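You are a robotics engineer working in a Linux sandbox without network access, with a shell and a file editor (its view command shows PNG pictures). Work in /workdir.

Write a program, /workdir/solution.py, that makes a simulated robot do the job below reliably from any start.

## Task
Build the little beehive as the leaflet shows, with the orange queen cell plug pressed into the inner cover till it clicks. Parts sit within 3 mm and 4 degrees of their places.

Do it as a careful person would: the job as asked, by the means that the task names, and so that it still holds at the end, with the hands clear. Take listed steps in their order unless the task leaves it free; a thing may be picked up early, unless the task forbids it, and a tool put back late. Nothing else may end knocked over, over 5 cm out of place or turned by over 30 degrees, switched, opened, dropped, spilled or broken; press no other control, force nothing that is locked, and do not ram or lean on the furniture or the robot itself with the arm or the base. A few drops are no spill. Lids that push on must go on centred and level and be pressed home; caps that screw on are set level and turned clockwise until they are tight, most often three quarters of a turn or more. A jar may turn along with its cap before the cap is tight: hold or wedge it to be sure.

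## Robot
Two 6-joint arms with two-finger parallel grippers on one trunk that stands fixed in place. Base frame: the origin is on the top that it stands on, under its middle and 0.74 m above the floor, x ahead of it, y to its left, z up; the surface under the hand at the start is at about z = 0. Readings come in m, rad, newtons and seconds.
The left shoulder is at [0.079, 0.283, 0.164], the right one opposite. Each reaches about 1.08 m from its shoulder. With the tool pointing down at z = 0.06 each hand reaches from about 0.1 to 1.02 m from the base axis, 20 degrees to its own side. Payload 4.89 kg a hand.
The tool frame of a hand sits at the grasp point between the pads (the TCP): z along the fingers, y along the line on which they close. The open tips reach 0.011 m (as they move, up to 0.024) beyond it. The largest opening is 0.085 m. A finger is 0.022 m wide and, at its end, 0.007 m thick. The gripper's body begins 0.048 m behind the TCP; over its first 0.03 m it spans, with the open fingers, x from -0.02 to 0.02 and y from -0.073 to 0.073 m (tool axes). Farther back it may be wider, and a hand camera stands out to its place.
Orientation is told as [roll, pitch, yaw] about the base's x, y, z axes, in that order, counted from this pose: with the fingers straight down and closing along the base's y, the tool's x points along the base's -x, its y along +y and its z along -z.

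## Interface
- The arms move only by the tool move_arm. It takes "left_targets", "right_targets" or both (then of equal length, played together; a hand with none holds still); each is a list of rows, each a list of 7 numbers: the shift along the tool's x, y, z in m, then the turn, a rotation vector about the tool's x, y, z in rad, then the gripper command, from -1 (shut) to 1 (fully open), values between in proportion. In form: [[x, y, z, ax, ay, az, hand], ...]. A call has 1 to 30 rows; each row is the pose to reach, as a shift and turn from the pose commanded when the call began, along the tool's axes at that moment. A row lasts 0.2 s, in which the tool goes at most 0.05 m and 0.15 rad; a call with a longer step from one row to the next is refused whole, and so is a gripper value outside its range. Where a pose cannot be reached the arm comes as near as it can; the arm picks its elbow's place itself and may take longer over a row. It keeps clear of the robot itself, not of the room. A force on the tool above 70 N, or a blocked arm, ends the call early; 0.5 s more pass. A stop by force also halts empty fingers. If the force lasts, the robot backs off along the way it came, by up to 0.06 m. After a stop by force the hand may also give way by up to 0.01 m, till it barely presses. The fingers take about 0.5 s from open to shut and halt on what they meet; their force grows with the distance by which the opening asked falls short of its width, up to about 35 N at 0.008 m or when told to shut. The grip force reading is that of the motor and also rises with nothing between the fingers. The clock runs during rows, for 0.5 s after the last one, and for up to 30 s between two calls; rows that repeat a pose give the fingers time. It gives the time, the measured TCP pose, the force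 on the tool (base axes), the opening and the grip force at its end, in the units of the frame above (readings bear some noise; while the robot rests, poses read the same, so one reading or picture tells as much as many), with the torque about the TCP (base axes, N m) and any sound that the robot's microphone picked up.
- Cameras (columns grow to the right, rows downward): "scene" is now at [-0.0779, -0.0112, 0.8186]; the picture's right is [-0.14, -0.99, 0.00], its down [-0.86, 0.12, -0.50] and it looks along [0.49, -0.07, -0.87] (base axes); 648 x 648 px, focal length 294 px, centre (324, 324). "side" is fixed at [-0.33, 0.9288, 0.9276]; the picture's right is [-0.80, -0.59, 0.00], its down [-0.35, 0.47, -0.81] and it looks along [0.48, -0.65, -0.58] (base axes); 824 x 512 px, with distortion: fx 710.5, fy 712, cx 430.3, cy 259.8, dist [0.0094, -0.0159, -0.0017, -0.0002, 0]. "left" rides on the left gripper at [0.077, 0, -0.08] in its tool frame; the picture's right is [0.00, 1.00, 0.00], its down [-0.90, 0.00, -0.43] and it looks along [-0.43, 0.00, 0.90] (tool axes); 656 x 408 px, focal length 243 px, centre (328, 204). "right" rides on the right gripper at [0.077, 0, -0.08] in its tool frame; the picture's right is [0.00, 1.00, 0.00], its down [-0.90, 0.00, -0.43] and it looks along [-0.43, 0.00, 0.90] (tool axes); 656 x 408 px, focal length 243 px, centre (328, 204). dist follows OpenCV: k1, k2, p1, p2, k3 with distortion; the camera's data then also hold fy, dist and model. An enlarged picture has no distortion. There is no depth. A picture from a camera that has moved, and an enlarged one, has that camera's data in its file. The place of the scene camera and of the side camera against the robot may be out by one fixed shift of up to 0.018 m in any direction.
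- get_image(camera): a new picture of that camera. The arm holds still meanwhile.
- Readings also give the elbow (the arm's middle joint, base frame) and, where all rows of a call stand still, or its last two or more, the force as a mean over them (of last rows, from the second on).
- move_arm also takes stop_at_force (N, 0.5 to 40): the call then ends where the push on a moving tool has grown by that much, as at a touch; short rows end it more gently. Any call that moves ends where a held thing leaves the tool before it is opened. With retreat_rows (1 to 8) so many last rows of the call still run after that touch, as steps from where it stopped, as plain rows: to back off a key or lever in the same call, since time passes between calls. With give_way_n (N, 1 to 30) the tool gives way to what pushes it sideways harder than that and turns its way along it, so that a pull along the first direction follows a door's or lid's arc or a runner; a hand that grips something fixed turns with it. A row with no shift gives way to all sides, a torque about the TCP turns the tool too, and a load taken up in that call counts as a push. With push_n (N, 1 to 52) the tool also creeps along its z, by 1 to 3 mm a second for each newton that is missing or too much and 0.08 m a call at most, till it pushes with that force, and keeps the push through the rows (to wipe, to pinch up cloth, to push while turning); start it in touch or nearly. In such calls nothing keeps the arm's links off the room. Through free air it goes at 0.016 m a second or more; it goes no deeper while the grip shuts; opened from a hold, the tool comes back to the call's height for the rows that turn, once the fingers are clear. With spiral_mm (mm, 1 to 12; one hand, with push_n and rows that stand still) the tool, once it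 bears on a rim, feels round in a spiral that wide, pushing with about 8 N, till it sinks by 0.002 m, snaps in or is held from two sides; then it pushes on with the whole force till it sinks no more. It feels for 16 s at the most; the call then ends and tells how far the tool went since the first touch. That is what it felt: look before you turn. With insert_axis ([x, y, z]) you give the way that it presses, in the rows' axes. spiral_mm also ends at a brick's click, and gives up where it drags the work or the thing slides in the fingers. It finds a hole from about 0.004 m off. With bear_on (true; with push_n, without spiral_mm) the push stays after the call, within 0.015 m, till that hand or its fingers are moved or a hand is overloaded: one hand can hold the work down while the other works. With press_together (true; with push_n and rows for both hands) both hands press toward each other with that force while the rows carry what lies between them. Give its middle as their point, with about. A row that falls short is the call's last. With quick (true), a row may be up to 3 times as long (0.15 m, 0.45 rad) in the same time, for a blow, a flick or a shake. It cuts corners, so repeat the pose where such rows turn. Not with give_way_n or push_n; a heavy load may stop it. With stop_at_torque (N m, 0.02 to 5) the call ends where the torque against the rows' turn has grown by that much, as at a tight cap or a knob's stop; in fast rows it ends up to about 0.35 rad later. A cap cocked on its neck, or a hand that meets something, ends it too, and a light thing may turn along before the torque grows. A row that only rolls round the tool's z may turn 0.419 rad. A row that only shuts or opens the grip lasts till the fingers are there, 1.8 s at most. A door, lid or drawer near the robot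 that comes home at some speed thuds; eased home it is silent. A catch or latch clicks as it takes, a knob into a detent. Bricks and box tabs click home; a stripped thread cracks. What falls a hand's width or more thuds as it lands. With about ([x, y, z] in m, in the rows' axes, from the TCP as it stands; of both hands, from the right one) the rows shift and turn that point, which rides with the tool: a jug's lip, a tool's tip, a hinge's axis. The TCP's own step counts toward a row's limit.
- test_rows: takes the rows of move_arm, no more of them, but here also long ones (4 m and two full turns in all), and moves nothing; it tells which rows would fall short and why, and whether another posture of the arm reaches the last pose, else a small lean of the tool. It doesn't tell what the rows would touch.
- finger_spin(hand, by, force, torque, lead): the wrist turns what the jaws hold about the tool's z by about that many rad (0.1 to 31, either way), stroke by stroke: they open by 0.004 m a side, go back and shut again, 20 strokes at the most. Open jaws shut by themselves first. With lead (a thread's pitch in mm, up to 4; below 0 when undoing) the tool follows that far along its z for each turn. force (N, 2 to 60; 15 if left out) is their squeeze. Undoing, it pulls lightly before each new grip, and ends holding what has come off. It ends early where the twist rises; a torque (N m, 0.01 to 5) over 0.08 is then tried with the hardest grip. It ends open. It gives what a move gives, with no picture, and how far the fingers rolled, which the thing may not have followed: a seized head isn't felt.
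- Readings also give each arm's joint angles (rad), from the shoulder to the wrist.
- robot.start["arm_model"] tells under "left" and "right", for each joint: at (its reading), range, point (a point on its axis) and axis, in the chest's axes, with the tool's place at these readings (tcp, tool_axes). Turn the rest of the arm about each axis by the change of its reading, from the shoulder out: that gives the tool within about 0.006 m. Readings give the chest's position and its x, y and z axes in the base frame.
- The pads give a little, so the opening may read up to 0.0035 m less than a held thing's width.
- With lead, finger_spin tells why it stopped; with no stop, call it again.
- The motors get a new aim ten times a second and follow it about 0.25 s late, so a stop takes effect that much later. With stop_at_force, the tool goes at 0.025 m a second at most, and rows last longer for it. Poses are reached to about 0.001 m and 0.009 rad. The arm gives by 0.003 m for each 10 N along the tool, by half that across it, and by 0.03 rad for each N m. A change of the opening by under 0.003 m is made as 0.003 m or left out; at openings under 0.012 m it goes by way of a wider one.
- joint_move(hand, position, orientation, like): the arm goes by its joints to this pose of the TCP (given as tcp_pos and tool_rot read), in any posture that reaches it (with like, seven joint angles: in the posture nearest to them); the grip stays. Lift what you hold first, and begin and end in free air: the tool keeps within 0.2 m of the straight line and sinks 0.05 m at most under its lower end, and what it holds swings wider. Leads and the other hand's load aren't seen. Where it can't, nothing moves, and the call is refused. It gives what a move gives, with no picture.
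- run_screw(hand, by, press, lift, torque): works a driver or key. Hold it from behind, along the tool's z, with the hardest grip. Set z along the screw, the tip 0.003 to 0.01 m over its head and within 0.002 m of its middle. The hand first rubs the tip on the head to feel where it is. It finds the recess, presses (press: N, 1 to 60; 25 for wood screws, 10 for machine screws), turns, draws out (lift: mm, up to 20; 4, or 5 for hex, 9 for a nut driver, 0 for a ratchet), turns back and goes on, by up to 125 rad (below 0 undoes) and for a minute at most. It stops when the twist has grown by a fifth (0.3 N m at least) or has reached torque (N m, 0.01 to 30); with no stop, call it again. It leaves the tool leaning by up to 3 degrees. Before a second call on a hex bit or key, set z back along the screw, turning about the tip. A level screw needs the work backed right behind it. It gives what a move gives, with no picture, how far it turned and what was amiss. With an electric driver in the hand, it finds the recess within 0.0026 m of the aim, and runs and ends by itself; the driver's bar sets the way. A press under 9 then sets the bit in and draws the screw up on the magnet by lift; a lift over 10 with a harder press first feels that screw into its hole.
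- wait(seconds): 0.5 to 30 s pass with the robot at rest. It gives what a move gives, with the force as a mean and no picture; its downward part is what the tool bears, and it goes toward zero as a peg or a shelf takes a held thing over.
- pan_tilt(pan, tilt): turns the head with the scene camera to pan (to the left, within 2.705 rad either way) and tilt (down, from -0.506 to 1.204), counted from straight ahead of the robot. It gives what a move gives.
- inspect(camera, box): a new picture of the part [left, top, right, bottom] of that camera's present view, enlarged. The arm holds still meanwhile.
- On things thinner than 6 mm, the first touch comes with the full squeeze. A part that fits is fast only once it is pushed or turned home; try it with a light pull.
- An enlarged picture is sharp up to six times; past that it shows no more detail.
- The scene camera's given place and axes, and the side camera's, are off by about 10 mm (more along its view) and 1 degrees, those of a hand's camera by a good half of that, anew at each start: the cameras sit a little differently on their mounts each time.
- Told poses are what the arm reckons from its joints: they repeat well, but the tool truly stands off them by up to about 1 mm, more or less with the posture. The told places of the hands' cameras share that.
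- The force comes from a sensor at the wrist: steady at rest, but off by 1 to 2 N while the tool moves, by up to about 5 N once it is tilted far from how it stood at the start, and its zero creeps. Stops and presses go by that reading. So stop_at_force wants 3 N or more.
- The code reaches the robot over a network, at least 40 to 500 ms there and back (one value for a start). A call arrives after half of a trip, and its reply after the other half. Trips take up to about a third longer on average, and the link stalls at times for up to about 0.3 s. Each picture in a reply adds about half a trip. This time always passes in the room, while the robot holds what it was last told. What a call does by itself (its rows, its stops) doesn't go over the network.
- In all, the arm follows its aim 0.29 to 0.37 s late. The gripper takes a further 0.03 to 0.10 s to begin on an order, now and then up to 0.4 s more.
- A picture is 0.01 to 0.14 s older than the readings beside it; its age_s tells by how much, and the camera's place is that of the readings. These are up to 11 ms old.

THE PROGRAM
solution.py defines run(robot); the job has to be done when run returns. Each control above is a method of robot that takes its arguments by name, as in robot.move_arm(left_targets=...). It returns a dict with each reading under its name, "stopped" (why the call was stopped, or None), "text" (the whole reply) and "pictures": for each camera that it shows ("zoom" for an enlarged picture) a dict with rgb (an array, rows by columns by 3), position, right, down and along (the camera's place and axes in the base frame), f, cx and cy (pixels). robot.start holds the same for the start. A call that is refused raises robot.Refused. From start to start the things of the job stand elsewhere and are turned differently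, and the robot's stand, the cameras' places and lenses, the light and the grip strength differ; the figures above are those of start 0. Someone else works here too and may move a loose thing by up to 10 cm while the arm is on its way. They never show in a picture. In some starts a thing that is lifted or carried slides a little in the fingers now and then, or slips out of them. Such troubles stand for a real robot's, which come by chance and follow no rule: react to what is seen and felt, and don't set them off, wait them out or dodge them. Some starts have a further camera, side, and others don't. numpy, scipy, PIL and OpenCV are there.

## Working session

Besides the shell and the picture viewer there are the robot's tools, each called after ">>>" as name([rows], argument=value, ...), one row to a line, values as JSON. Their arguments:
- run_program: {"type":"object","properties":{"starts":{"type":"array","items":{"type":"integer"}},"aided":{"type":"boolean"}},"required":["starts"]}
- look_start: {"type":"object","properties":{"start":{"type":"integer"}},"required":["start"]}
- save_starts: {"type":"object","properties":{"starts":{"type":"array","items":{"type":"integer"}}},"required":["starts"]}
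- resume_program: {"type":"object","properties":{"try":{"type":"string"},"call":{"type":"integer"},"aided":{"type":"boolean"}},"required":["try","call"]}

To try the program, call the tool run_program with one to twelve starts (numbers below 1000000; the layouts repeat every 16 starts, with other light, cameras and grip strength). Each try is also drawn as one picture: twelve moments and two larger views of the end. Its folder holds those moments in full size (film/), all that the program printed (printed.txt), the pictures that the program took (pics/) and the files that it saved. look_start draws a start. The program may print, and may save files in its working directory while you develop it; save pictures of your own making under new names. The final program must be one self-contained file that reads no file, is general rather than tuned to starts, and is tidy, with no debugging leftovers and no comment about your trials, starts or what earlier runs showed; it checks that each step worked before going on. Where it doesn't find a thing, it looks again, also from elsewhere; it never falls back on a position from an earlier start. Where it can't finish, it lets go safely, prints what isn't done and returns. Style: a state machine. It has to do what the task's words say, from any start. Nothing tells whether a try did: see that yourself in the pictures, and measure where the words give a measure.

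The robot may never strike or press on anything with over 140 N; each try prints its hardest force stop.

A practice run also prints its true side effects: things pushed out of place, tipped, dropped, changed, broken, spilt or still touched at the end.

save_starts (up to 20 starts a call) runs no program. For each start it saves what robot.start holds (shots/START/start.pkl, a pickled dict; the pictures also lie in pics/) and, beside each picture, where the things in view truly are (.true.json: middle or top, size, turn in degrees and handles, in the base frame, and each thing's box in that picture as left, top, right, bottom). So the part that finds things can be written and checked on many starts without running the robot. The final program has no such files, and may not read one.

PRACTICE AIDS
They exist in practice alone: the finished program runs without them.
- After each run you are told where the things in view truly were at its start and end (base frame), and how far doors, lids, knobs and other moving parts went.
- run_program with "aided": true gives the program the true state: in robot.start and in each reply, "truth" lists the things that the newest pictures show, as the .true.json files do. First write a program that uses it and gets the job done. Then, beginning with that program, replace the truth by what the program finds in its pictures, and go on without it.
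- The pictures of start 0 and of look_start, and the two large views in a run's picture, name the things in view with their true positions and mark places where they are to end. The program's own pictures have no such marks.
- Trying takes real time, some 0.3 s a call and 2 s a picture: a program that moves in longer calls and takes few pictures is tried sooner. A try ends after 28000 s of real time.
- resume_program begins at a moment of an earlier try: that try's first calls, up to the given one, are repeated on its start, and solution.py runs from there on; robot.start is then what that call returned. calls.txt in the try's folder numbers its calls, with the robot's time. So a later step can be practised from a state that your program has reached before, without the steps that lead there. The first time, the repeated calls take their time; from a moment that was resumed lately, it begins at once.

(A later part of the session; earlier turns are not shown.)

```bash
cd /workdir; cat src/40_views.py src/45_search.py
```

```text
# ---------------------------------------------------------------- pictures, and fitting shapes to their edges

# Colours as measured against the table's: weight, then middle and spread of brightness, warmth and greenness.
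SWATCHES = (
    (TABLE, 2.9, (0.04, -0.03, -0.01), (0.15, 0.05, 0.03)),
    (TABLE, 2.1, (-0.16, 0.04, 0.01), (0.23, 0.07, 0.03)),
    (PINE, 0.8, (0.54, -0.13, 0.11), (0.14, 0.06, 0.03)),
    (PINE, 0.8, (0.43, -0.04, 0.12), (0.14, 0.05, 0.03)),
    (PINE, 0.8, (0.27, 0.07, 0.12), (0.14, 0.05, 0.03)),
    (PINE, 0.6, (-0.21, 0.18, 0.13), (0.29, 0.14, 0.05)),
    (WHITE, 0.6, (0.55, -0.4, -0.01), (0.15, 0.05, 0.03)),
    (WHITE, 0.6, (0.32, -0.32, 0.0), (0.15, 0.06, 0.03)),
    (WHITE, 0.5, (-0.04, -0.16, 0.04), (0.35, 0.14, 0.05)),
    (YELLOW, 0.7, (0.03, 0.42, 0.49), (0.52, 0.18, 0.15)),
    (YELLOW, 0.6, (-0.24, 1.02, 0.94), (0.18, 0.12, 0.1)),
    (YELLOW, 0.8, (-0.26, 0.78, 0.72), (0.29, 0.11, 0.09)),
    (BLUE, 0.6, (-0.17, -1.07, 0.01), (0.29, 0.1, 0.04)),
    (BLUE, 0.4, (-0.45, -0.89, -0.07), (0.42, 0.26, 0.06)),
    (GREEN, 0.5, (0.08, -0.51, 0.66), (0.32, 0.15, 0.24)),
    (GREEN, 0.5, (-0.47, -0.5, 1.03), (0.21, 0.13, 0.09)),
    (RED, 1.0, (-0.13, 0.34, -0.62), (0.26, 0.09, 0.06)),
    (ORANGE, 0.2, (0.08, 0.65, 0.07), (0.14, 0.12, 0.08)),
    (ORANGE, 0.3, (-0.02, 0.47, -0.05), (0.34, 0.15, 0.08)),
    (ORANGE, 0.3, (-0.28, 0.92, 0.11), (0.28, 0.13, 0.1)),
    (ORANGE, 0.2, (-0.36, 1.23, 0.32), (0.23, 0.15, 0.11)),
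    (OTHER_COLOUR, 1.0, (-0.5, -0.2, 0.0), (1.0, 0.6, 0.5)),
    (DARK, 0.6, (-0.8, 0.1, -0.1), (0.5, 0.18, 0.1)),
)
COLOUR_AXES = np.array([[1 / 3, 1 / 3, 1 / 3], [1, 0, -1], [-1, 2, -1]], np.float32)


class Camera:
    """What is learnt about a camera during the job: how it sits on its mount, and its colour cast."""

    def __init__(self, name, first_picture):
        self.name, self.first_picture = name, first_picture
        self.fix = np.eye(4)
        self.doubt = np.repeat((0.012, 0.02) if name == 'scene' else (0.006, 0.01), 3)
        self.table_samples, self.table_colour = np.zeros((0, 3), np.float32), None


def told_pose(picture):
    return pose(picture['position'], Rotation.from_matrix(np.c_[picture['right'], picture['down'], picture['along']]).as_matrix())


class View:
    """One picture, where it is told to be taken from, and the balls of the robot's body that may be in its way."""

    def __init__(self, camera, picture, told, body):
        self.camera, self.rgb, self.told = camera, picture['rgb'], told
        self.focal, self.centre = picture['f'], np.array([picture['cx'], picture['cy']]) - 0.5
        self.size = np.array(self.rgb.shape[1::-1])
        self.body = body[np.linalg.norm(body[:, :3] - told[:3, 3], axis=1) > body[:, 3] + 0.015]

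    def tones(self):
        return cv2.GaussianBlur(np.log(self.rgb.astype(np.float32) + 25), (0, 0), 0.8)

    @property
    def where(self):
        return self.told @ self.camera.fix

    def project(self, points):
        """The pixels of points, and the points in the camera's frame."""
        local = apply(inverse(self.where), points)
        return local[..., :2] / np.maximum(local[..., 2:], 1e-3) * self.focal + self.centre, local

    def rays(self, pixels):
        local = np.c_[(pixels - self.centre) / self.focal, np.ones(len(pixels))]
        return unit(local @ self.where[:3, :3].T)

    def _shades(self):
        small = cv2.resize(cv2.GaussianBlur(self.rgb, (0, 0), 0.7), None, fx=0.5, fy=0.5, interpolation=cv2.INTER_AREA)
        return np.log(small.astype(np.float32) + 8) @ COLOUR_AXES.T

    def colours(self):
        """At half size: for each colour, how much a pixel speaks for it (up to 1) or against it."""
        shades = self._shades() - self.camera.table_colour
        chances = np.zeros((OTHER_COLOUR + 1,) + shades.shape[:2], np.float32)
        for colour, weight, middle, spread in SWATCHES:
            squares = (((shades - np.float32(middle)) / np.float32(spread)) ** 2).sum(axis=2)
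            chances[colour] += np.float32(weight / np.prod(spread)) * (1 + squares / 12) ** -7.5
        chances /= chances.sum(axis=0)
        verdicts = 1.2 * chances - 0.2 - 0.6 * chances[TABLE]
        verdicts[OTHER_COLOUR] = 0
        return verdicts.astype(np.float16)

    def learn_colour_cast(self):
        """Takes the commonest colour at the table's height, in this view and earlier ones, for the table's."""
        spots = np.array(list(itertools.product(np.arange(0.05, 0.75, 0.015), np.arange(-0.6, 0.6, 0.015), [0])))
        pixels = (self.project(spots[self.shows(spots)])[0] / 2).astype(int)
        samples = self.camera.table_samples = np.vstack([self.camera.table_samples, self._shades()[pixels[:, 1], pixels[:, 0]]])
        misses = np.abs((samples - np.median(samples, axis=0)) * (0.2, 1, 2)).sum(axis=1)
        self.camera.table_colour = np.median(samples[misses < np.percentile(misses, 60)], axis=0)

    def clear_of_body(self):
        """At half size: 1 where the robot is not in the picture, else 0."""
        columns, rows = np.meshgrid(*(np.arange(3.5, length, 8) for length in self.size))
        clear = ~meets_balls(self.where[:3, 3], self.rays(np.c_[columns.ravel(), rows.ravel()]), np.inf, self.body)
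        return cv2.resize(clear.reshape(rows.shape).astype(np.float32), self.colours.shape[:0:-1])

    def shows(self, points):
        """Which points lie in the picture and not behind the robot."""
        pixels, local = self.project(points)
        seen = (local[:, 2] > 0.02) & ((pixels > 3) & (pixels < self.size - 4)).all(axis=1)
        eye = self.where[:3, 3]
        seen[seen] = ~meets_balls(eye, unit(points[seen] - eye), np.linalg.norm(local[seen], axis=1), self.body)
        return seen

    def in_sight(self, shape, where, points, others):
        """Which of a shape's points lie in the picture with nothing before them."""
        eye, placed = self.where[:3, 3], apply(where, points)
        seen = self.shows(placed)
        seen[seen] = ~shape.hides(apply(inverse(where), eye), points[seen], -0.1 * MM)
        for other in others:
            back = inverse(other.where)
            seen[seen] = ~other.shape.hides(apply(back, eye), apply(back, placed[seen]), 0.3 * MM)
        return seen


class Edges:
    """The edges of a placed shape that a view should show, and the picture's own edges beside them."""

    def __init__(self, view, shape, where, others, reach, most=600):
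        facing = np.einsum('ijk,ik->ij', shape.edge_normals,
                           apply(inverse(where), view.where[:3, 3]) - shape.edge_points) > 0
        chosen = np.flatnonzero(np.where(shape.edge_sharp, facing.any(axis=1), facing[:, 0] != facing[:, 1]))
        share = max(1, len(chosen) / most)
        chosen = chosen[:most][view.in_sight(shape, where, shape.edge_points[chosen[:most]], others)]
        self.view, self.points, self.lengths = view, shape.edge_points[chosen], share * shape.edge_lengths[chosen]
        self.outline = facing[chosen, 0] != facing[chosen, 1]
        self.pixels, local = view.project(apply(where, self.points))
        ahead = unit(view.project(apply(where, self.points + 1e-4 * shape.edge_tangents[chosen]))[0] - self.pixels)
        self.across = ahead[:, ::-1] * (-1, 1)
        self.pixel_size = (np.median(local[:, 2]) if len(chosen) else 1.0) / view.focal
        self.reach = int(np.clip(reach / self.pixel_size, 3, 60))
        self.offsets, self.strengths = self._peaks(ahead)

    def _peaks(self, ahead):
        steps = np.arange(-self.reach - 2, self.reach + 3)
        profile = np.zeros((len(ahead), len(steps), 3), np.float32)
        for aside in (-2, 0, 2) if len(ahead) else ():
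            spots = (self.pixels + aside * ahead)[:, None] + self.across[:, None] * steps[:, None]
            profile += cv2.remap(self.view.tones, spots.astype(np.float32), None, cv2.INTER_LINEAR,
                                 borderMode=cv2.BORDER_REPLICATE) / 3
        slope = np.linalg.norm(profile[:, 2:] - profile[:, :-2], axis=2)
        before, here, after = slope[:, :-2], slope[:, 1:-1], slope[:, 2:]
        offsets = steps[2:-2] + 0.5 * (before - after) / np.minimum(before - 2 * here + after, -1e-6)
        return offsets, np.where((here > before) & (here >= after), np.clip((here - 0.03) / 0.12, 0, 1), 0)

    def pull(self, where, width):
        """For each point: how far its best edge lies (px), how much that counts, and its place for the camera."""
        pixels, local = self.view.project(apply(where, self.points))
        misses = self.offsets - np.einsum('ij,ij->i', pixels - self.pixels, self.across)[:, None]
        weights = self.strengths / (1 + (misses / width) ** 2) ** 2
        best = np.arange(len(pixels)), weights.argmax(axis=1)
        return misses[best], weights[best], local


def adjust(sightings, reaches, others=(), cameras=()):
    """Moves things, and the given cameras, till the things' edges lie on those in the views.

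    A sighting is (thing, views, pivot, spread): the thing may stray from its present pose by
    about the six spreads along and about the axes of the pivot, a pose in the thing's frame.
    """
    things = [thing for thing, _, _, _ in sightings]
    priors = [thing.where for thing in things]
    count = 6 * (len(things) + len(cameras))
    stiffness = 1 / np.concatenate([spread for *_, spread in sightings] + [camera.doubt for camera in cameras]) ** 2
    for reach in reaches:
        found = [(k, Edges(view, thing.shape, thing.where, [t for t in (*things, *others) if t is not thing], reach))
                 for k, (thing, views, _, _) in enumerate(sightings) for view in views]
        for narrowing in (0.7, 0.55, 0.4, 0.3):
            strayed = [twist(inverse(prior @ pivot) @ thing.where @ pivot)
                       for prior, (thing, _, pivot, _) in zip(priors, sightings)]
            strayed = np.concatenate(strayed + [twist(camera.fix) for camera in cameras])
            normal, right = np.diag(stiffness), -stiffness * strayed
            for k, edges in found:
                thing, _, pivot, _ = sightings[k]
                misses, weights, local = edges.pull(thing.where, max(0.8, narrowing * edges.reach))
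                slopes = np.c_[edges.across, -np.einsum('ij,ij->i', edges.across, local[:, :2] / local[:, 2:])]
                slopes *= edges.view.focal / local[:, 2:]
                pushes = slopes @ edges.view.where[:3, :3].T @ (thing.where @ pivot)[:3, :3]
                rows = np.zeros((len(local), count))
                rows[:, 6 * k:6 * k + 6] = np.c_[pushes, np.cross(apply(inverse(pivot), edges.points), pushes)]
                if edges.view.camera in cameras:
                    column = 6 * (len(things) + cameras.index(edges.view.camera))
                    rows[:, column:column + 6] = -np.c_[slopes, np.cross(local, slopes)]
                weights = weights / (1 + (1.5 * MM / edges.pixel_size) ** 2) / max(1, len(local) / 200)
                normal += rows.T @ (rows * weights[:, None])
                right += rows.T @ (weights * misses)
            steps = np.linalg.solve(normal, right).reshape(-1, 6)
            for (thing, _, pivot, _), step in zip(sightings, steps):
                thing.where = from_twist(twist(thing.where @ pivot @ from_twist(step) @ inverse(pivot)))
            for camera, step in zip(cameras, steps[len(things):]):
                camera.fix = camera.fix @ from_twist(step)


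# ---------------------------------------------------------------- searching pictures for things

EDGE_WORTH = 0.01
LEVEL = np.array([1, 1, 1e-3, 1e-3, 1e-3, 1])


class Clues:
    """What a view says about a shape, less what other things account for; scores many poses at once."""

    def __init__(self, view, shape, others):
        self.view, self.shape = view, shape
        self.palette, self.face_layers = np.unique(shape.face_colours, return_inverse=True)
        self.verdicts = view.colours[self.palette].astype(np.float32)
        clear = view.clear_of_body()
        self.free = clear.copy()
        for other in others:
            for piece in other.shape.pieces:
                pixels, local = view.project(apply(other.where, piece.corners))
                if local[:, 2].min() > 0.02:
                    outline = cv2.convexHull(np.int32(pixels / 2 + 0.25))
                    cv2.fillConvexPoly(self.free, outline, 0)
                    for colour, layer in zip(self.palette, self.verdicts):
                        if colour in (piece.colour, DARK) or other.kind == 'leaflet':
                            cv2.fillConvexPoly(layer, outline, -0.1)
        self.verdicts *= clear
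        self.table = next(((other.middle[1], 0.62) for other in others if other.kind == 'floor'), (0, 0.85))
        self.maps = None

    def marks(self, colour):
        """The pixels that show a colour, and about how much surface they stand for."""
        layer = cv2.blur(self.verdicts[list(self.palette).index(colour)], (2, 2))
        rays = self.view.rays(2.0 * np.argwhere(layer > 0.4)[:, ::-1] + 0.5)
        eye = self.view.where[:3, 3]
        spots = eye + rays * (eye[2] - 0.05) / np.maximum(-rays[:, 2:], 1e-3)
        on_table = (np.abs(spots[:, :2] - (0.4, self.table[0])) < (0.44, self.table[1])).all(axis=1)
        return rays[on_table], (((spots[on_table] - eye) @ self.view.where[:3, 2] * 2 / self.view.focal) ** 2)

    def coarsen(self, grain, distance):
        """Prepares maps whose pixels cover the grain at that distance, with a border that says nothing."""
        size = np.round(self.view.size * min(0.7, distance / (self.view.focal * grain))).astype(int)
        tones = cv2.resize(self.view.tones, size, interpolation=cv2.INTER_AREA)
        dx, dy = cv2.Sobel(tones, -1, 1, 0, scale=1 / 8), cv2.Sobel(tones, -1, 0, 1, scale=1 / 8)
        straight, slant = (dx * dx - dy * dy).sum(axis=2), 2 * (dx * dy).sum(axis=2)
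        free = 0.4 + 0.6 * cv2.resize(self.free, size, interpolation=cv2.INTER_AREA)
        strength = free / (np.hypot(straight, slant) + 0.08 ** 2)
        layers = [cv2.resize(layer, size, interpolation=cv2.INTER_AREA) for layer in self.verdicts]
        layers += [straight * strength, slant * strength]
        self.maps = np.pad([cv2.GaussianBlur(layer, (0, 0), 0.8) for layer in layers], ((0, 0), (1, 1), (1, 1)))

    def _cells(self, local):
        rows, columns = self.maps.shape[1:]
        scale = (np.array([columns, rows]) - 2) / self.view.size
        nearness = 1 / np.maximum(local[:, 2], 0.01)
        u, v = (np.clip(local[:, k] * nearness * float(self.view.focal * scale[k])
                        + float((self.view.centre[k] + 0.5) * scale[k] + 1), 0, limit - 1).astype(np.int32)
                for k, limit in enumerate((columns, rows)))
        return v * columns + u

    def scores(self, poses, faces=300, edges=200):
        shape, maps = self.shape, self.maps.reshape(len(self.maps), -1)
        local = np.float32(inverse(self.view.where) @ poses)
        axes, origins = local[:, :3, :3], local[:, :3, 3:]
        eyes = -(axes * origins).sum(axis=1)

        def facing(points, normals):
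            return eyes @ np.float32(normals.T) - np.float32((points * normals).sum(axis=1))

        points = shape.face_points[:faces]
        verdicts = maps[self.face_layers[:faces], self._cells(axes @ np.float32(points.T) + origins)]
        total = (np.maximum(facing(points, shape.face_normals[:faces]), 0) * verdicts).mean(axis=1)
        total *= shape.face_area * len(shape.face_points) / np.linalg.norm(eyes - shape.middle, axis=1)

        points, normals = shape.edge_points[:edges], shape.edge_normals[:edges]
        first, second = facing(points, normals[:, 0]) > 0, facing(points, normals[:, 1]) > 0
        shown = (first != second) | (first & shape.edge_sharp[:edges])
        places, tangents = axes @ np.float32(points.T) + origins, axes @ np.float32(shape.edge_tangents[:edges].T)
        x = places[:, 1] * tangents[:, 2] - places[:, 2] * tangents[:, 1]
        y = places[:, 2] * tangents[:, 0] - places[:, 0] * tangents[:, 2]
        cells = self._cells(places)
        match = (maps[-2, cells] * (x * x - y * y) + maps[-1, cells] * 2 * x * y) / (x * x + y * y + 1e-12)
        worth = min(EDGE_WORTH, shape.radius / 6) * len(shape.edge_points) / len(points)
        return total + worth * (shown * match) @ shape.edge_lengths[:edges]


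def stances(kind, count, random, fallen):
    """Random poses over the origin in which a thing may stand, or lie if it has fallen."""
    shape = SHAPES[kind]
    yaws = turns(2, random.uniform(0, 2 * math.pi, count))
    if not fallen and kind != 'plug':
        return shift(z=MARKS[kind][1] * MM) @ yaws
    if kind == 'plug':
        sides = np.array([turn(x=-75 * DEG)] * 3 + [turn(x=math.pi)] * fallen)
    else:
        sides = from_twist(np.c_[np.zeros((24, 3)), Rotation.create_group('O').as_rotvec()])
    leans = random.normal(size=(count, 2)) * random.choice((0.0, 0.15, 0.5), (count, 1)) * fallen
    poses = yaws @ from_twist(np.c_[np.zeros((count, 3)), leans, np.zeros(count)]) @ random.choice(sides, count)
    poses[:, 2, 3] = -(poses[:, 2, :3] @ shape.corners.T).min(axis=1)
    poses[:, 2, 3] += fallen * random.choice((0, 0, 0.01, 0.025, 0.05, 0.14), count)
    return poses


def guesses(kind, clues, count, random, fallen):
    """Poses that put some point of the thing's telling colour on a pixel of that colour."""
    shape, colour = SHAPES[kind], MARKS[kind][0]
    found = []
    for clue in clues:
        rays, areas = clue.marks(colour)
        if len(rays):
            rays, eye = random.choice(rays, count, p=areas / areas.sum()), clue.view.where[:3, 3]
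            poses = stances(kind, count, random, fallen)
            points = random.choice(shape.face_points[shape.face_colours == colour], count)
            points = np.einsum('ijk,ik->ij', poses[:, :3, :3], points) + poses[:, :3, 3]
            poses[:, :3, 3] += eye + rays * (points[:, 2:] - eye[2]) / rays[:, 2:] - points
            found.append(poses)
    return np.concatenate(found) if found else np.zeros((0, 4, 4))


def climb(clues, poses, pivot, spread, random, climbers=40, keep=3):
    """Lets the best of some poses climb to better scores; gives the best few that differ."""
    shape, count = clues[0].shape, 16
    best = None
    for grain, strides in ((1, (1, 0.7, 0.5)), (0.5, (0.4, 0.3, 0.2)), (0.25, (0.15, 0.1, 0.06))):
        for clue in clues:
            places = poses[:, :3, :3] @ shape.middle + poses[:, :3, 3]
            distance = np.median(np.linalg.norm(places - clue.view.where[:3, 3], axis=1))
            clue.coarsen(grain * min(0.005, shape.radius / 8), distance)
        if best is None:
            best = np.concatenate([sum(clue.scores(part, 100, 60) for clue in clues)
                                   for part in np.array_split(poses, 1 + len(poses) // 2000)])
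        poses = poses[np.argsort(-best)[:climbers]]
        for stride in strides:
            steps = random.normal(size=(len(poses) * count, 6)) * spread * stride * (random.random((len(poses) * count, 6)) < 0.6)
            steps[::count] = 0
            tries = np.repeat(poses, count, axis=0) @ pivot @ from_twist(steps) @ inverse(pivot)
            sunk = np.maximum(0, -0.003 - tries[:, 2, 3] - (tries[:, 2, :3] @ shape.corners.T).min(axis=1))
            scores = (sum(clue.scores(tries) for clue in clues) - sunk * shape.radius * len(clues)).reshape(-1, count)
            poses, best = tries.reshape(-1, count, 4, 4)[np.arange(len(poses)), scores.argmax(axis=1)], scores.max(axis=1)
        climbers, count = math.ceil(climbers / 2), count + 8
    chosen = []
    for candidate in poses[np.argsort(-best)]:
        if all(mismatch(shape, candidate, other) > 0.005 for other in chosen):
            chosen.append(candidate)
    return chosen[:keep]


def mismatch(shape, first, second):
    """How far the corners of a shape's bounding box in one pose lie from the nearest ones in another."""
    gaps = apply(first, shape.box.corners)[:, None] - apply(second, shape.box.corners)
    return np.linalg.norm(gaps, axis=2).min(axis=1).max()


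class Agreement:
    """How well views bear out a thing's pose: shares of its edges and of its colours, and how much of it they show."""

    def __init__(self, thing, views, others):
        shape, sums = thing.shape, np.zeros(4)
        for view in views:
            edges = Edges(view, shape, thing.where, others, 0.003)
            matched = edges.pull(thing.where, max(2, 0.002 / edges.pixel_size))[1]
            eye = apply(inverse(thing.where), view.where[:3, 3])
            facing = np.einsum('ij,ij->i', shape.face_normals, unit(eye - shape.face_points))[:2000]
            chosen = np.flatnonzero((facing > 0) & (shape.face_colours[:2000] != OTHER_COLOUR))
            chosen = chosen[view.in_sight(shape, thing.where, shape.face_points[chosen], others)]
            cells = (view.project(apply(thing.where, shape.face_points[chosen]))[0] / 2 + 0.25).astype(int)
            areas = facing[chosen] * shape.face_area * len(shape.face_points) / len(facing)
            lengths = edges.lengths * np.where(edges.outline, 1, 0.5)
            sums += (lengths @ matched, lengths.sum(),
                     areas @ view.colours[shape.face_colours[chosen], cells[:, 1], cells[:, 0]], areas.sum())
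        self.edges, self.colours = sums[0] / max(sums[1], 1e-9), sums[2] / max(sums[3], 1e-9)
        self.shown = sums[1] / (5 * shape.radius)
        self.score = sums[2] + 2 * min(EDGE_WORTH, shape.radius / 6) * (sums[0] - 0.3 * sums[1])


def best_fit(thing, poses, views, others, pivot, spread):
    """Fits a thing to the views' edges from each of some poses; gives the fit that agrees best, and its agreement."""
    fits = [thing.at(where) for where in poses]
    for fit in fits:
        adjust([(fit, views, pivot, spread)], (0.005, 0.003, 0.002), others)
    return max(((fit, Agreement(fit, views, others)) for fit in fits), key=lambda pair: pair[1].score)


def freedom(kind, reach):
    """The pivot and the spreads with which a loose thing may stray by about the reach."""
    shape = SHAPES[kind]
    spread = np.repeat((reach, min(0.5, reach / shape.radius)), 3)
    return shift(*shape.middle), spread * (LEVEL if kind in ALWAYS_LEVEL else (1, 1, 0.6, 0.7, 0.7, 1))


def free_slots(kind, others):
    """Poses in the empty rack slots next to those in which other things stand."""
    slots = [other.where @ shift(*side * SLOT_PITCH[rack]) for rack, kinds in RACKS.items() if kind in kinds
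             for other in others if other.kind in kinds and other.where[2, 2] > 0.95 for side in (-1, 1)]
    return [slot for slot in slots if all(np.linalg.norm(slot[:3, 3] - other.where[:3, 3]) > 0.02 for other in others)]


def find(kind, views, others, random, fallen=False):
    """Searches all of the table for a thing of some kind that is not among the others."""
    clues = [Clues(view, SHAPES[kind], others) for view in views]
    clues = sorted(clues, key=lambda clue: -clue.marks(MARKS[kind][0])[1].sum())[:5]
    poses = guesses(kind, clues, (12000 if fallen else 4000) // len(clues), random, fallen)
    if not len(poses):
        return None, None
    pivot, spread = freedom(kind, min(0.02, SHAPES[kind].radius / 4))
    poses = climb(clues, poses, pivot, spread, random, climbers=100 if fallen else 40)
    if kind in ('frame', 'feeder', 'vent board', 'entrance board'):
        poses.append(poses[0] @ pivot @ turn(x=math.pi) @ inverse(pivot))
    return best_fit(Thing(kind, None), poses + free_slots(kind, others), [clue.view for clue in clues], others, pivot, spread)


def refind(thing, views, others, pivot, spread, random):
    """Searches round a thing's last pose, within about twice the spreads."""
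    steps = random.normal(size=(1200, 6)) * spread * random.random((1200, 1)) * 1.5
    poses = thing.where @ pivot @ from_twist(steps) @ inverse(pivot)
    poses = climb([Clues(view, thing.shape, others) for view in views], poses, pivot, spread / 2, random, 12, 2)
    return best_fit(thing, [thing.where] + poses, views, others, pivot, spread)


def seen_alone(thing, view, random):
    """The pose that a thing seems to have in one view of a camera that may sit a little askew."""
    along = unit(thing.shape.middle - apply(inverse(thing.where), view.where[:3, 3]))
    pivot = pose(thing.shape.middle, Rotation.align_vectors([along], [UP])[0].as_matrix())
    return refind(thing, [view], [], pivot, np.array([0.012, 0.012, 0.015, 0.02, 0.02, 0.03]), random)


def calibrate(camera, views, hive, spread, random):
    """Finds how a camera sits on its mount from its views of the hive, which may stray by the spread."""
    sightings = [(view, *seen_alone(hive, view, random)) for view in views]
    sightings = [(view, apply(inverse(view.where) @ seen.where, hive.shape.box.corners))
                 for view, seen, agreement in sightings if agreement.edges > 0.4]

    def misses(unknowns):
        corners = apply(hive.where @ from_twist(unknowns[6:]), hive.shape.box.corners)
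        gaps = [apply(view.told @ from_twist(unknowns[:6]), local) - corners for view, local in sightings]
        return np.r_[np.ravel(gaps) / 0.002, unknowns / np.r_[camera.doubt, spread] / 2]

    best = least_squares(misses, np.r_[twist(camera.fix), np.zeros(6)], loss='cauchy', x_scale=0.01).x
    views = [view for (view, _), gaps in zip(sightings, misses(best)[:-12].reshape(-1, 24)) if np.abs(gaps).mean() < 1]
    camera.fix, hive.where = from_twist(best[:6]), hive.where @ from_twist(best[6:])
    adjust([(hive, views, np.eye(4), spread)], (0.003, 0.002, 0.002), cameras=[camera])
    return len(views)
```

```bash
cd /workdir; cat src/70_grips.py; cat src/60_eyes.py
```

```text
# ---------------------------------------------------------------- grips, and choosing among them

Grip = collections.namedtuple('Grip', 'tool entry width opening release flaw')
Plan = collections.namedtuple('Plan', 'cost arm thing grip')
X, Y = np.eye(3)[:2]
LEANS = (0, -15, 15, -30, 30, -45, 45, -60, 60)
APPROACH, HOVER, HANDOVER = 0.07, 0.172, 3.0
PLUG_PROUD = 0.008


def pinches(rims, inward, across, width, depth, play=10, release=7, leans=LEANS, flaw=0.0, slant=0):
    """Grips that close along `across` and reach inward from points on a part's rim; the first point is the best.

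    Sizes are in mm and angles in degrees. Each finger stands off by `play` on its way in and by `release` on its way out.
    With a slant the hand enters across the rim, and the part swings into line with the fingers as it is lifted.
    """
    axes = pose(rotation=np.c_[np.cross(across, inward), across, inward])
    side, opening = math.copysign(MM, slant), width + 2 * play + abs(slant) / 45 * (depth + width)
    askew = shift(y=-side * width / 2) @ turn(x=slant * DEG) @ shift(y=side * (opening / 2 - play))
    grips = []
    for lean, flip in itertools.product(leans, (0, math.pi)):
        reach = (depth / 2 - 11 * abs(math.sin(lean * DEG))) / math.cos(lean * DEG) * MM - tip_of(width * MM)
        hand = shift(z=depth / 2 * MM) @ turn(y=lean * DEG) @ shift(z=reach) @ turn(z=flip)
        for rim in np.array(rims, float):
            base = shift(*rim * MM) @ axes
            grips.append(Grip(base @ hand, base @ askew @ hand, width * MM, opening * MM, (width + 2 * release) * MM,
                              flaw + np.linalg.norm(rim - rims[0]) / 45 + abs(lean) / 45))
    return grips


def board_grips(kind):
    half = SHAPES[kind].high[0] / MM
    along, few = [x for x in (0, -20, 20, -40, 40, -80, 80) if abs(x) < half], (0, -35, 35)
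    grips = pinches([(x, 0, BOARD_HEIGHT) for x in along], -UP, Y, 8, 36)
    grips += pinches([(x, 0, BOARD_HEIGHT) for x in along], -UP, Y, 8, 20, play=4, leans=few, flaw=1.5)
    grips += pinches([(x, 0, 0) for x in (0, -40, 40)], UP, Y, 8, 24, leans=few, flaw=1)
    for side in (-1, 1):
        grips += pinches([(side * half, 0, z) for z in (60, 25, 90)], -side * X, Y, 8, 22, leans=few, flaw=1)
        if kind != 'side board':
            grips += pinches([(x, 4 * side, 114) for x in (0, -40, 40)], -side * Y, X, 16, 7, 4, 4, (0,), flaw=2)
    return grips


def hanging_grips(kind):
    """Grips for the parts that hang by a top bar."""
    frame, few = kind == 'frame', (0, -35, 35)
    grips = []
    for depth, flaw in ((30, 0), (24, 0.2)) if frame else ((20, 0),):
        grips += pinches([(0, y, FRAME_HEIGHT) for y in (0, -20, 20, -40, 40)], -UP, X, 22, depth, 6, 3, flaw=flaw)
    width = 16 if frame else 30
    grips += pinches([(0, y, 0) for y in (0, -35, 35)], UP, X, width, 22, leans=few, flaw=1)
    for side in (-1, 1):
        grips += pinches([(0, side * 60, z) for z in (50, 22)], -side * Y, X, width, 22, leans=few, flaw=1)
        if frame:
            grips += pinches([(11 * side, y, 94) for y in (0, -30, 30)], -side * X, UP, 12, 7.5, 6, 6, (0, -12, 12), flaw=2)
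            grips += pinches([(8 * side, y, 4) for y in (0, -30, 30)], -side * X, UP, 8, 5, 6, 6, (0,), flaw=3)
            grips += [grip for end in (-1, 1) for grip in pinches([(11 * side, 71 * end, 94)], -side * X, UP, 12, 19, 6, 6, (0,), flaw=3)]
        else:
            grips += pinches([(15 * side, y, 38) for y in (0, -25, 25)], -side * X, UP, 76, 11, 4, 4, (0,), flaw=2)
    return grips


def cover_grips():
    grips = []
    for angle in np.arange(12) * math.pi / 12:
        across = math.cos(angle) * X + math.sin(angle) * Y
        grips += pinches([(0, 0, KNOB_TOP)], -UP, across, 22, 14, leans=(0, -15, 15, -30, 30))
    for side in (-1, 1):
        grips += pinches([(x, 79 * side, 9) for x in (0, -50, 50)], -side * Y, UP, 6, 15, leans=(0, -30, 30), flaw=1)
        grips += pinches([(109 * side, y, 9) for y in (0, -40, 40)], -side * X, UP, 6, 22, leans=(0, -30, 30), flaw=2)
    return grips


def roof_grips():
    grips = pinches([(x, 0, HANDLE_TOP) for x in (0, -12, 12)], -UP, Y, 18, 18, leans=LEANS[:7])
    grips += pinches([(0, 0, HANDLE_TOP)], -UP, X, 70, 18, 7, 7, LEANS[:5], flaw=1)
    for side in (-1, 1):
        grips += pinches([(x, 86 * side, 0) for x in (0, -50, 50)], UP, Y, 6, 30, leans=(0, -30, 30), flaw=1)
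        grips += pinches([(116 * side, y, 0) for y in (0, -40, 40)], UP, X, 6, 30, leans=(0, -30, 30), flaw=1.5)
    return grips


def plug_grips():
    """Pinches across the head, and across the stem for a plug that has to change hands."""
    grips = []
    for height, width, slants, flaw in ((37, 22, (45, 30, 60, 15, 0, 68, 75, 82, 90), 0), (14, 9.5, (90, 120, 150, 180), 5)):
        for roll, slant, flip in itertools.product(np.arange(8) * math.pi / 4, slants, (0, math.pi)):
            tool = (shift(z=height * MM) @ turn(z=roll) @ turn(y=math.pi - slant * DEG)
                    @ shift(z=5.5 * MM - tip_of(width * MM)) @ turn(z=flip))
            grips.append(Grip(tool, tool, width * MM, (width + 18) * MM, (width + 12) * MM, flaw + abs(slant - slants[0]) / 60))
    return grips


GRIPS = {**{kind: board_grips(kind) for kind in ('vent board', 'side board', 'entrance board')},
         'frame': hanging_grips('frame'), 'feeder': hanging_grips('feeder'),
         'cover': cover_grips(), 'roof': roof_grips(), 'plug': plug_grips()}


@functools.cache
def scoops(kind):
    """Slanting grips for a part that lies awkwardly. With a flat part they get one finger under its rim."""
    if kind == 'plug':
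        return [grip._replace(entry=shift(z=37 * MM) @ turn(x=slant * DEG) @ shift(z=-37 * MM) @ grip.tool,
                              opening=grip.opening + 0.006, flaw=grip.flaw + 2 + abs(slant) / 15)
                for grip in GRIPS[kind] if grip.width > 0.02 for slant in (-32, -18, 18, 32)]
    shares = np.array([0, -0.45, 0.45, -0.85, 0.85])
    if kind.endswith('board'):
        half = SHAPES[kind].high[0] / MM
        rims = [([(x, 0, z) for x in half * shares[kind == 'entrance board' and not z:]], inward, Y, 8) for z, inward in ((0, UP), (BOARD_HEIGHT, -UP))]
        rims += [([(side * half, 0, 61 + z) for z in 58 * shares], -side * X, Y, 8) for side in (-1, 1)]
    elif kind in ('frame', 'feeder'):
        width = 16 if kind == 'frame' else 30
        rims = [([(0, y, z) for y in 58 * shares], inward, X, across) for z, inward, across in ((0, UP, width), (FRAME_HEIGHT, -UP, 22))]
        rims += [([(0, side * 60, z) for z in (40, 15, 62)], -side * Y, X, width) for side in (-1, 1)]
    elif kind == 'cover':
        rims = [([(x, 79 * side, 9) for x in 109 * shares], -side * Y, UP, 6) for side in (-1, 1)]
    else:
        rims = []
    return [grip for rim, depth, slant in itertools.product(rims, (18, 10), (-45, -30, -17, 17, 30, 45))
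            for grip in pinches(*rim, depth, 3, 7, (0, -30, 30), 3 + abs(slant) / 30 + (18 - depth) / 6, slant)]


def way_in(tool):
    return np.array([tool @ shift(z=-APPROACH * share) for share in (1, 0.5, 0.2, 0)])


def way_down(kind, seat, held_at):
    """Tool poses from the hover down to where a part is let go, and on along the hand's way out."""
    tool = shift(z=PLUG_PROUD * (kind == 'plug')) @ seat @ held_at
    drop = HOVER - seat[2, 3] - PLUG_PROUD * (kind == 'plug')
    return np.array([shift(z=drop * share) @ tool for share in (1, 0.5, 0.15)] + list(way_in(tool)[::-1]))


class Planner:
    """Chooses hands, grips and handovers. It avoids tool poses at which something has gone wrong."""

    def __init__(self, room, random):
        self.room, self.random, self.mishaps = room, random, []

    def tightness(self, arm, tools, opening, skip=(), other=None, give=0.004):
        """A cost for leading a hand through some poses: the less room, the higher. Loose things may give a little."""
        joints = joints_for(arm.hand, tools)
        if not (np.isfinite(joints).all() and np.abs(joints - joints[0]).max() < 1.2):
            return math.inf
        upper, rest, hand, arms = self.room.slack(arm.hand, joints, opening, None, skip, other).min(axis=0)
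        if min(upper, rest, hand + give, arms - 0.003) < 0:
            return math.inf
        if other is None and SIDES[arm.hand] * tools[0][1, 3] < 0:
            if next(arm.other.refuges(whole_arm(arm.hand, joints[[0, -1]], opening)), None) is None:
                return math.inf
        leeway = np.minimum(joints - JOINT_LOW, JOINT_HIGH - joints).min()
        repeats = sum(min(1.0, 0.08 / (3 * distance + angle / 4 + 1e-3)) for culprit, mishap in self.mishaps if culprit is arm
                      for distance, angle in [apart(mishap, tools[-1])])
        return (np.interp(hand, (-0.004, 0, 0.001, 0.003), (6, 1, 0.2, 0)) + np.interp(min(upper, rest), (0, 0.015), (0.5, 0))
                + np.interp(leeway, (0, 0.12), (0.5, 0)) + repeats)

    def picking(self, arm, thing, grip):
        tool = thing.where @ grip.entry
        if arm.other.load is thing:
            giver = whole_arm(arm.other.hand, arm.other.joints, arm.other.grip.release)
            shut = self.tightness(arm, [tool], grip.width, skip=[thing], other=arm.other.balls)
            return max(shut, self.tightness(arm, way_in(tool), grip.opening, other=giver))
        cost = self.tightness(arm, way_in(tool), grip.opening)
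        if cost < math.inf:
            cost += self.tightness(arm, [shift(z=rise) @ tool for rise in (0.025, 0.05)], grip.width, skip=[thing])
        return cost

    def seating(self, arm, thing, grip, seat):
        way = way_down(thing.kind, seat, grip.tool)
        cost = self.tightness(arm, way[:4], grip.width, [thing], give=0)
        return max(cost, self.tightness(arm, way[3:], grip.release, [thing], give=0.001)) if cost < math.inf else cost

    def placing(self, arm, thing, grip, seats):
        """The cost of seating a thing that is held by a grip, and the best of the seats."""
        joints = joints_for(arm.hand, seats @ grip.tool)
        options = [(0.3 * np.linalg.norm((row - REST)[3:] * JOINT_LEVER[3:]), seat) for row, seat in zip(joints, seats) if np.isfinite(row).all()]
        return cheapest(options, functools.partial(self.seating, arm, thing, grip)) or (math.inf, None)

    def burden(self, thing):
        """A cost for a thing that lies under another."""
        lifted = np.array([surface_balls(thing.shape, shift(z=rise) @ thing.where) for rise in (0.008, 0.016, 0.028, 0.04)])
        racks = [other for other in self.room.things if other.kind in RACKS]
        return np.interp(self.room.gaps(lifted, [thing] + racks).min(), (-0.003, -0.001), (8, 0))

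    def takers(self, kind, grip):
        """The grips by which the other hand could take a thing that one hand holds by this grip."""
        def solid(opening):
            return np.vstack([hand_balls(round(opening / MM))[::2], rod((0, 0, -0.15), (0, 0, -0.25), 0.06)])

        holding, releasing = (balls_at(grip.tool[None], solid(opening))[0] for opening in (grip.width, grip.release))
        return [taker for taker in GRIPS[kind]
                if gap_between(balls_at(way_in(taker.tool)[::3], solid(taker.opening)), releasing).min() > 0.006
                and gap_between(balls_at(taker.tool[None], solid(taker.width)), holding)[0] > 0.005]

    def onward(self, thing, seats):
        """A function that tells what it costs to get a thing from a hand's grip to its seat, through other hands if need be."""
        known = {}

        def direct(arm, grip):
            if (arm, id(grip)) not in known:
                known[arm, id(grip)] = self.placing(arm, thing, grip, seats)[0]
            return known[arm, id(grip)]

        def cost(arm, grip, handovers=True):
            if direct(arm, grip) < math.inf or not handovers:
                return direct(arm, grip)
            after = cheapest([(taker.flaw, taker) for taker in self.takers(thing.kind, grip)], functools.partial(direct, arm.other))
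            return HANDOVER + min(after[0] if after else math.inf, HANDOVER + 2)

        return cost

    def openings(self, thing, arms):
        """(cost, arm, thing, grip) for each grip that a hand reaches and that is not plainly blocked."""
        grips, options = GRIPS[thing.kind] + ([] if any(arm.other.load for arm in arms) else scoops(thing.kind)), []
        entries = thing.where @ np.array([grip.entry for grip in grips])
        for arm in arms:
            joints = joints_for(arm.hand, entries)
            efforts = 0.3 * np.linalg.norm((joints - REST) * JOINT_LEVER, axis=1) + 7 * max(0, -SIDES[arm.hand] * thing.middle[1])
            for opening in {grip.opening for grip in grips}:
                chosen = np.flatnonzero(np.isfinite(efforts) & [grip.opening == opening for grip in grips])
                balls = balls_at(entries[chosen], hand_balls(round(opening / MM))[::3])
                roomy = np.minimum(self.room.gaps(balls, [thing], 0.001), balls[..., 2] - balls[..., 3]).min(axis=1) > -0.004
                options += [(grips[k].flaw + efforts[k], arm, thing, grips[k]) for k in chosen[roomy]]
        return options

    def pick(self, things, arms, seats, preference):
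        """The best way to take one of some things that are alike; None if no hand can take any."""
        onward, options = self.onward(things[0], seats), []
        for thing in things:
            base = self.burden(thing) + preference(thing)
            options += [(base + cost, *rest) for cost, *rest in self.openings(thing, arms)]
        for handovers in (False, True):
            def surcharge(arm, thing, grip):
                cost = self.picking(arm, thing, grip)
                return cost + onward(arm, grip, handovers) if cost < math.inf else cost

            choice = cheapest(options, surcharge)
            if choice and (handovers or choice[0] - preference(choice[2]) < 2 * HANDOVER):
                return Plan(*choice)
        return None

    def roomier(self, thing):
        """A shift over the table that gives a thing more room round it; None if it is hemmed in."""
        def room(move):
            balls = surface_balls(thing.shape, move @ thing.where)
            return min(self.room.gaps(balls, [thing]).min(), gap_between(balls[None], MAST + (0, 0, 0, 0.03))[0])

        def surcharge(move):
            return 0 if min(map(room, between(np.eye(4), move, 0.01))) > min(0, room(np.eye(4))) - 0.002 else math.inf

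        moves = [shift(*xy) for xy in self.random.uniform(-0.08, 0.08, (100, 2)) if math.hypot(*xy) > 0.03]
        choice = cheapest([(0.1 * np.linalg.norm(move[:2, 3]) + 0.1 * abs(move[0, 3] + thing.middle[0] - 0.35) - room(move), move)
                           for move in moves], surcharge, 100)
        return choice and choice[1]

    def dragging(self, thing, move, arms):
        """A hand, and a pose in which its shut fingers bear on the top of a thing and can shift it; None if there is none."""
        spots = apply(thing.where, thing.shape.face_points)
        spot = min(spots, key=lambda spot: np.linalg.norm((spot - thing.middle)[:2]) - 2 * spot[2])
        leans = np.c_[self.random.normal(size=(400, 2)) * 0.35, np.zeros(400)]
        tools = (from_twist(np.c_[np.tile(spot, (400, 1)), leans]) @ turns(2, self.random.uniform(-math.pi, math.pi, 400))
                 @ FINGERS_DOWN @ shift(z=-tip_of(0)))
        efforts = {arm: 3 * np.linalg.norm(leans, axis=1) + np.linalg.norm((joints_for(arm.hand, tools) - REST) * JOINT_LEVER, axis=1) for arm in arms}
        choice = cheapest([(effort, arm, tool) for arm in arms for effort, tool in zip(efforts[arm], tools) if np.isfinite(effort)],
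                          lambda arm, tool: self.tightness(arm, [*way_in(tool), *way_in(move @ tool)[::-1]], 0, [thing], give=0), 400)
        return choice and choice[1:]

    def meeting(self, giver, seats):
        """Joints at which a hand can offer its load to the other; None if there are none."""
        thing, taker, count = giver.load, giver.other, 6000
        places = self.random.uniform((0.28, -0.2, 0.3), (0.52, 0.2, 0.48), (count, 3))
        poses = from_twist(np.c_[places, Rotation.random(count, self.random).as_rotvec()]) @ shift(*-thing.shape.middle)
        offers = joints_for(giver.hand, poses @ giver.grip.tool)
        poses, offers = poses[np.isfinite(offers[:, 0])], offers[np.isfinite(offers[:, 0])]
        lever = (poses[:, :3, :3] @ (thing.shape.middle - apply(giver.grip.tool, (0, 0, 0.015))))
        strain = 8 * np.linalg.norm(lever[:, :2], axis=1) + 4 * np.maximum(0, lever[:, 2]) + np.linalg.norm((offers - REST) * JOINT_LEVER, axis=1)
        onward = self.onward(thing, seats)

        @functools.cache
        def offering(k):
            spare = self.room.slack(giver.hand, offers[k], giver.width, giver.load_balls, [thing])[0]
            return whole_arm(giver.hand, offers[k], giver.grip.release) if (spare >= (0, 0.01, 0.04, 0.04)).all() else None

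        def surcharge(grip, choices):
            efforts = strain + np.linalg.norm((joints_for(taker.hand, poses @ grip.tool) - REST) * JOINT_LEVER, axis=1)
            for k in np.argsort(efforts)[:min(12, np.isfinite(efforts).sum())]:
                if offering(k) is not None and self.tightness(taker, way_in(poses[k] @ grip.tool), grip.opening, skip=[thing], other=offering(k)) < 0.4:
                    choices.append(offers[k])
                    return 0.5 * efforts[k] + onward(taker, grip)
            return math.inf

        choice = cheapest([(grip.flaw, grip, []) for grip in self.takers(thing.kind, giver.grip)], surcharge)
        return choice[2][0] if choice else None


# ---------------------------------------------------------------- taking pictures from good places


def samples(*things):
    """Points spread over the surfaces of things."""
    return np.vstack([apply(thing.where, thing.shape.face_points[:60]) for thing in things])


class Eyes:
    """The three cameras."""

    def __init__(self, robot, arms, room, random):
        self.robot, self.arms, self.room, self.random = robot, arms, room, random
        self.scene = Camera('scene', robot.start['pictures']['scene'])
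        self.cameras = [self.scene] + [arm.camera for arm in arms.values()]
        for camera in self.cameras:
            self.view(camera).learn_colour_cast()

    def view(self, camera, picture=None):
        """A picture as taken just now; without one, just what the camera would have in its field."""
        told = told_pose(camera.first_picture) if camera is self.scene else self.arms[camera.name].tool @ CAMERA
        body = [balls[0] for arm in self.arms.values() for balls in body_balls(arm.hand, arm.joints, arm.width)]
        return View(camera, picture or camera.first_picture, told, np.vstack(body + [MAST]))

    def take(self, camera, points=None, margin=0.02):
        """A new picture, enlarged as far as it still shows the points with a margin round them."""
        field = self.view(camera)
        if points is not None:
            pixels, local = field.project(points)
            border = margin * field.focal / np.maximum(local[:, 2:], 0.02)
            low, high = np.clip([(pixels - border).min(axis=0), (pixels + border).max(axis=0)], 0, field.size)
            half = max(1 / 6, *((high - low) / field.size)) * field.size / 2
            if half[0] < 0.42 * field.size[0]:
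                middle = np.clip((low + high) / 2, half, field.size - half)
                box = [int(round(value)) for value in (*(middle - half), *(middle + half))]
                return self.view(camera, self.robot.inspect(camera=camera.name, box=box)['pictures']['zoom'])
        return self.view(camera, self.robot.get_image(camera=camera.name)['pictures'][camera.name])

    def views_of(self, points, margin=0.02):
        """New pictures from each camera that has a fair share of the points in sight."""
        self.arms['left'].settle()
        fields = [self.view(camera) for camera in self.cameras]
        return [self.take(field.camera, points, margin) for field in fields
                if (field.shows(points) & self.room.unhidden(field.where[:3, 3], points)).mean() > 0.06]

    def _vantages(self, target, distances, count=2500):
        """Random poses of a hand whose camera has the target a little above the middle of its picture."""
        bearing, roll = self.random.uniform(-math.pi, math.pi, (2, count))
        steepness = self.random.uniform(8 * DEG, 65 * DEG, count)
        cameras = shift(*target) @ turns(2, bearing) @ turns(0, math.pi - steepness) @ turns(2, roll)
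        cameras[:, :3, 3] -= cameras[:, :3, 2] * self.random.uniform(*distances, (count, 1))
        return cameras @ turn(x=-9 * DEG) @ inverse(CAMERA)

    def go_and_see(self, arm, points, dislike, distances=(0.27, 0.36), clear_of=None, in_the_way=None):
        """Takes a hand to where its camera sees the points well; tells whether it found a place.

        `dislike` gives a cost for a batch of camera poses. The arm keeps away from the balls `clear_of`
        and looks past the balls `in_the_way`; both are the other arm as it stands if left out.
        """
        present = arm.other.balls
        clear_of = present if clear_of is None else np.vstack([clear_of, present])
        in_the_way = present if in_the_way is None else in_the_way
        joints = joints_for(arm.hand, self._vantages((points.min(axis=0) + points.max(axis=0)) / 2, distances))
        joints = np.vstack([arm.joints, SPARE_POSTURES, joints[((joints > JOINT_LOW + 0.1) & (joints < JOINT_HIGH - 0.1)).all(axis=1)]])
        tools = links(arm.hand, joints)[-1]
        crowded = gap_between(balls_at(tools, rod((0, 0, -0.01), (0, 0, -0.25), 0.04, 2)), clear_of[clear_of[:, 3] > 0.015]) < 0.04
        costs = (dislike(tools @ CAMERA) + 0.4 * np.linalg.norm((joints - arm.joints) * JOINT_LEVER, axis=1)
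                 + 0.3 * np.linalg.norm((joints - REST) * JOINT_LEVER, axis=1) + 0.25 * (np.arange(len(joints)) > 0))
        fingers = hand_balls(round(WIDEST / MM))

        @functools.cache
        def surcharge(k):
            spare = self.room.slack(arm.hand, joints[k], WIDEST, other=clear_of)[0]
            if (spare < (0, 0.015, 0.035, 0.021)).any():
                return math.inf
            body = np.vstack([balls_at(tools[k:k + 1], fingers)[0], in_the_way])
            field = View(arm.camera, arm.camera.first_picture, tools[k] @ CAMERA, body)
            seen = field.shows(points) & self.room.unhidden(field.where[:3, 3], points)
            too_far = max(0.0, np.linalg.norm(points.mean(axis=0) - field.where[:3, 3]) - distances[1])
            return 3 * max(0.0, 1 - seen.mean() / 0.45) + 4 * too_far + np.interp(spare[3], (0.02, 0.04), (3, 0))

        options = {k: (cost, k) for k, cost in enumerate(costs) if not crowded[k]}
        for _ in range(4):
            choice = cheapest(options.values(), surcharge, 15)
            if choice is None:
                break
            if choice[1] == 0 and arm.opening == WIDEST or arm.travel(joints[choice[1]], WIDEST):
                return True
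            del options[choice[1]]
        return False


def likeness(earlier):
    """A dislike for camera poses that are close to those of some earlier views."""
    def dislike(cameras):
        gaps = [np.linalg.norm(cameras[:, :3, 3] - view.told[:3, 3], axis=1) / 0.2
                + 0.4 * np.linalg.norm(cameras[:, :3, 0] - view.told[:3, 0], axis=1) for view in earlier]
        return 2 * np.maximum(0, 1.6 - np.min(gaps + [np.full(len(cameras), 1.6)], axis=0))
    return dislike


def askance(target, axis):
    """A dislike for camera poses that do not see the target along an axis, from either side."""
    return lambda cameras: 2 * (1 - np.abs(unit(cameras[:, :3, 3] - target) @ axis))
```

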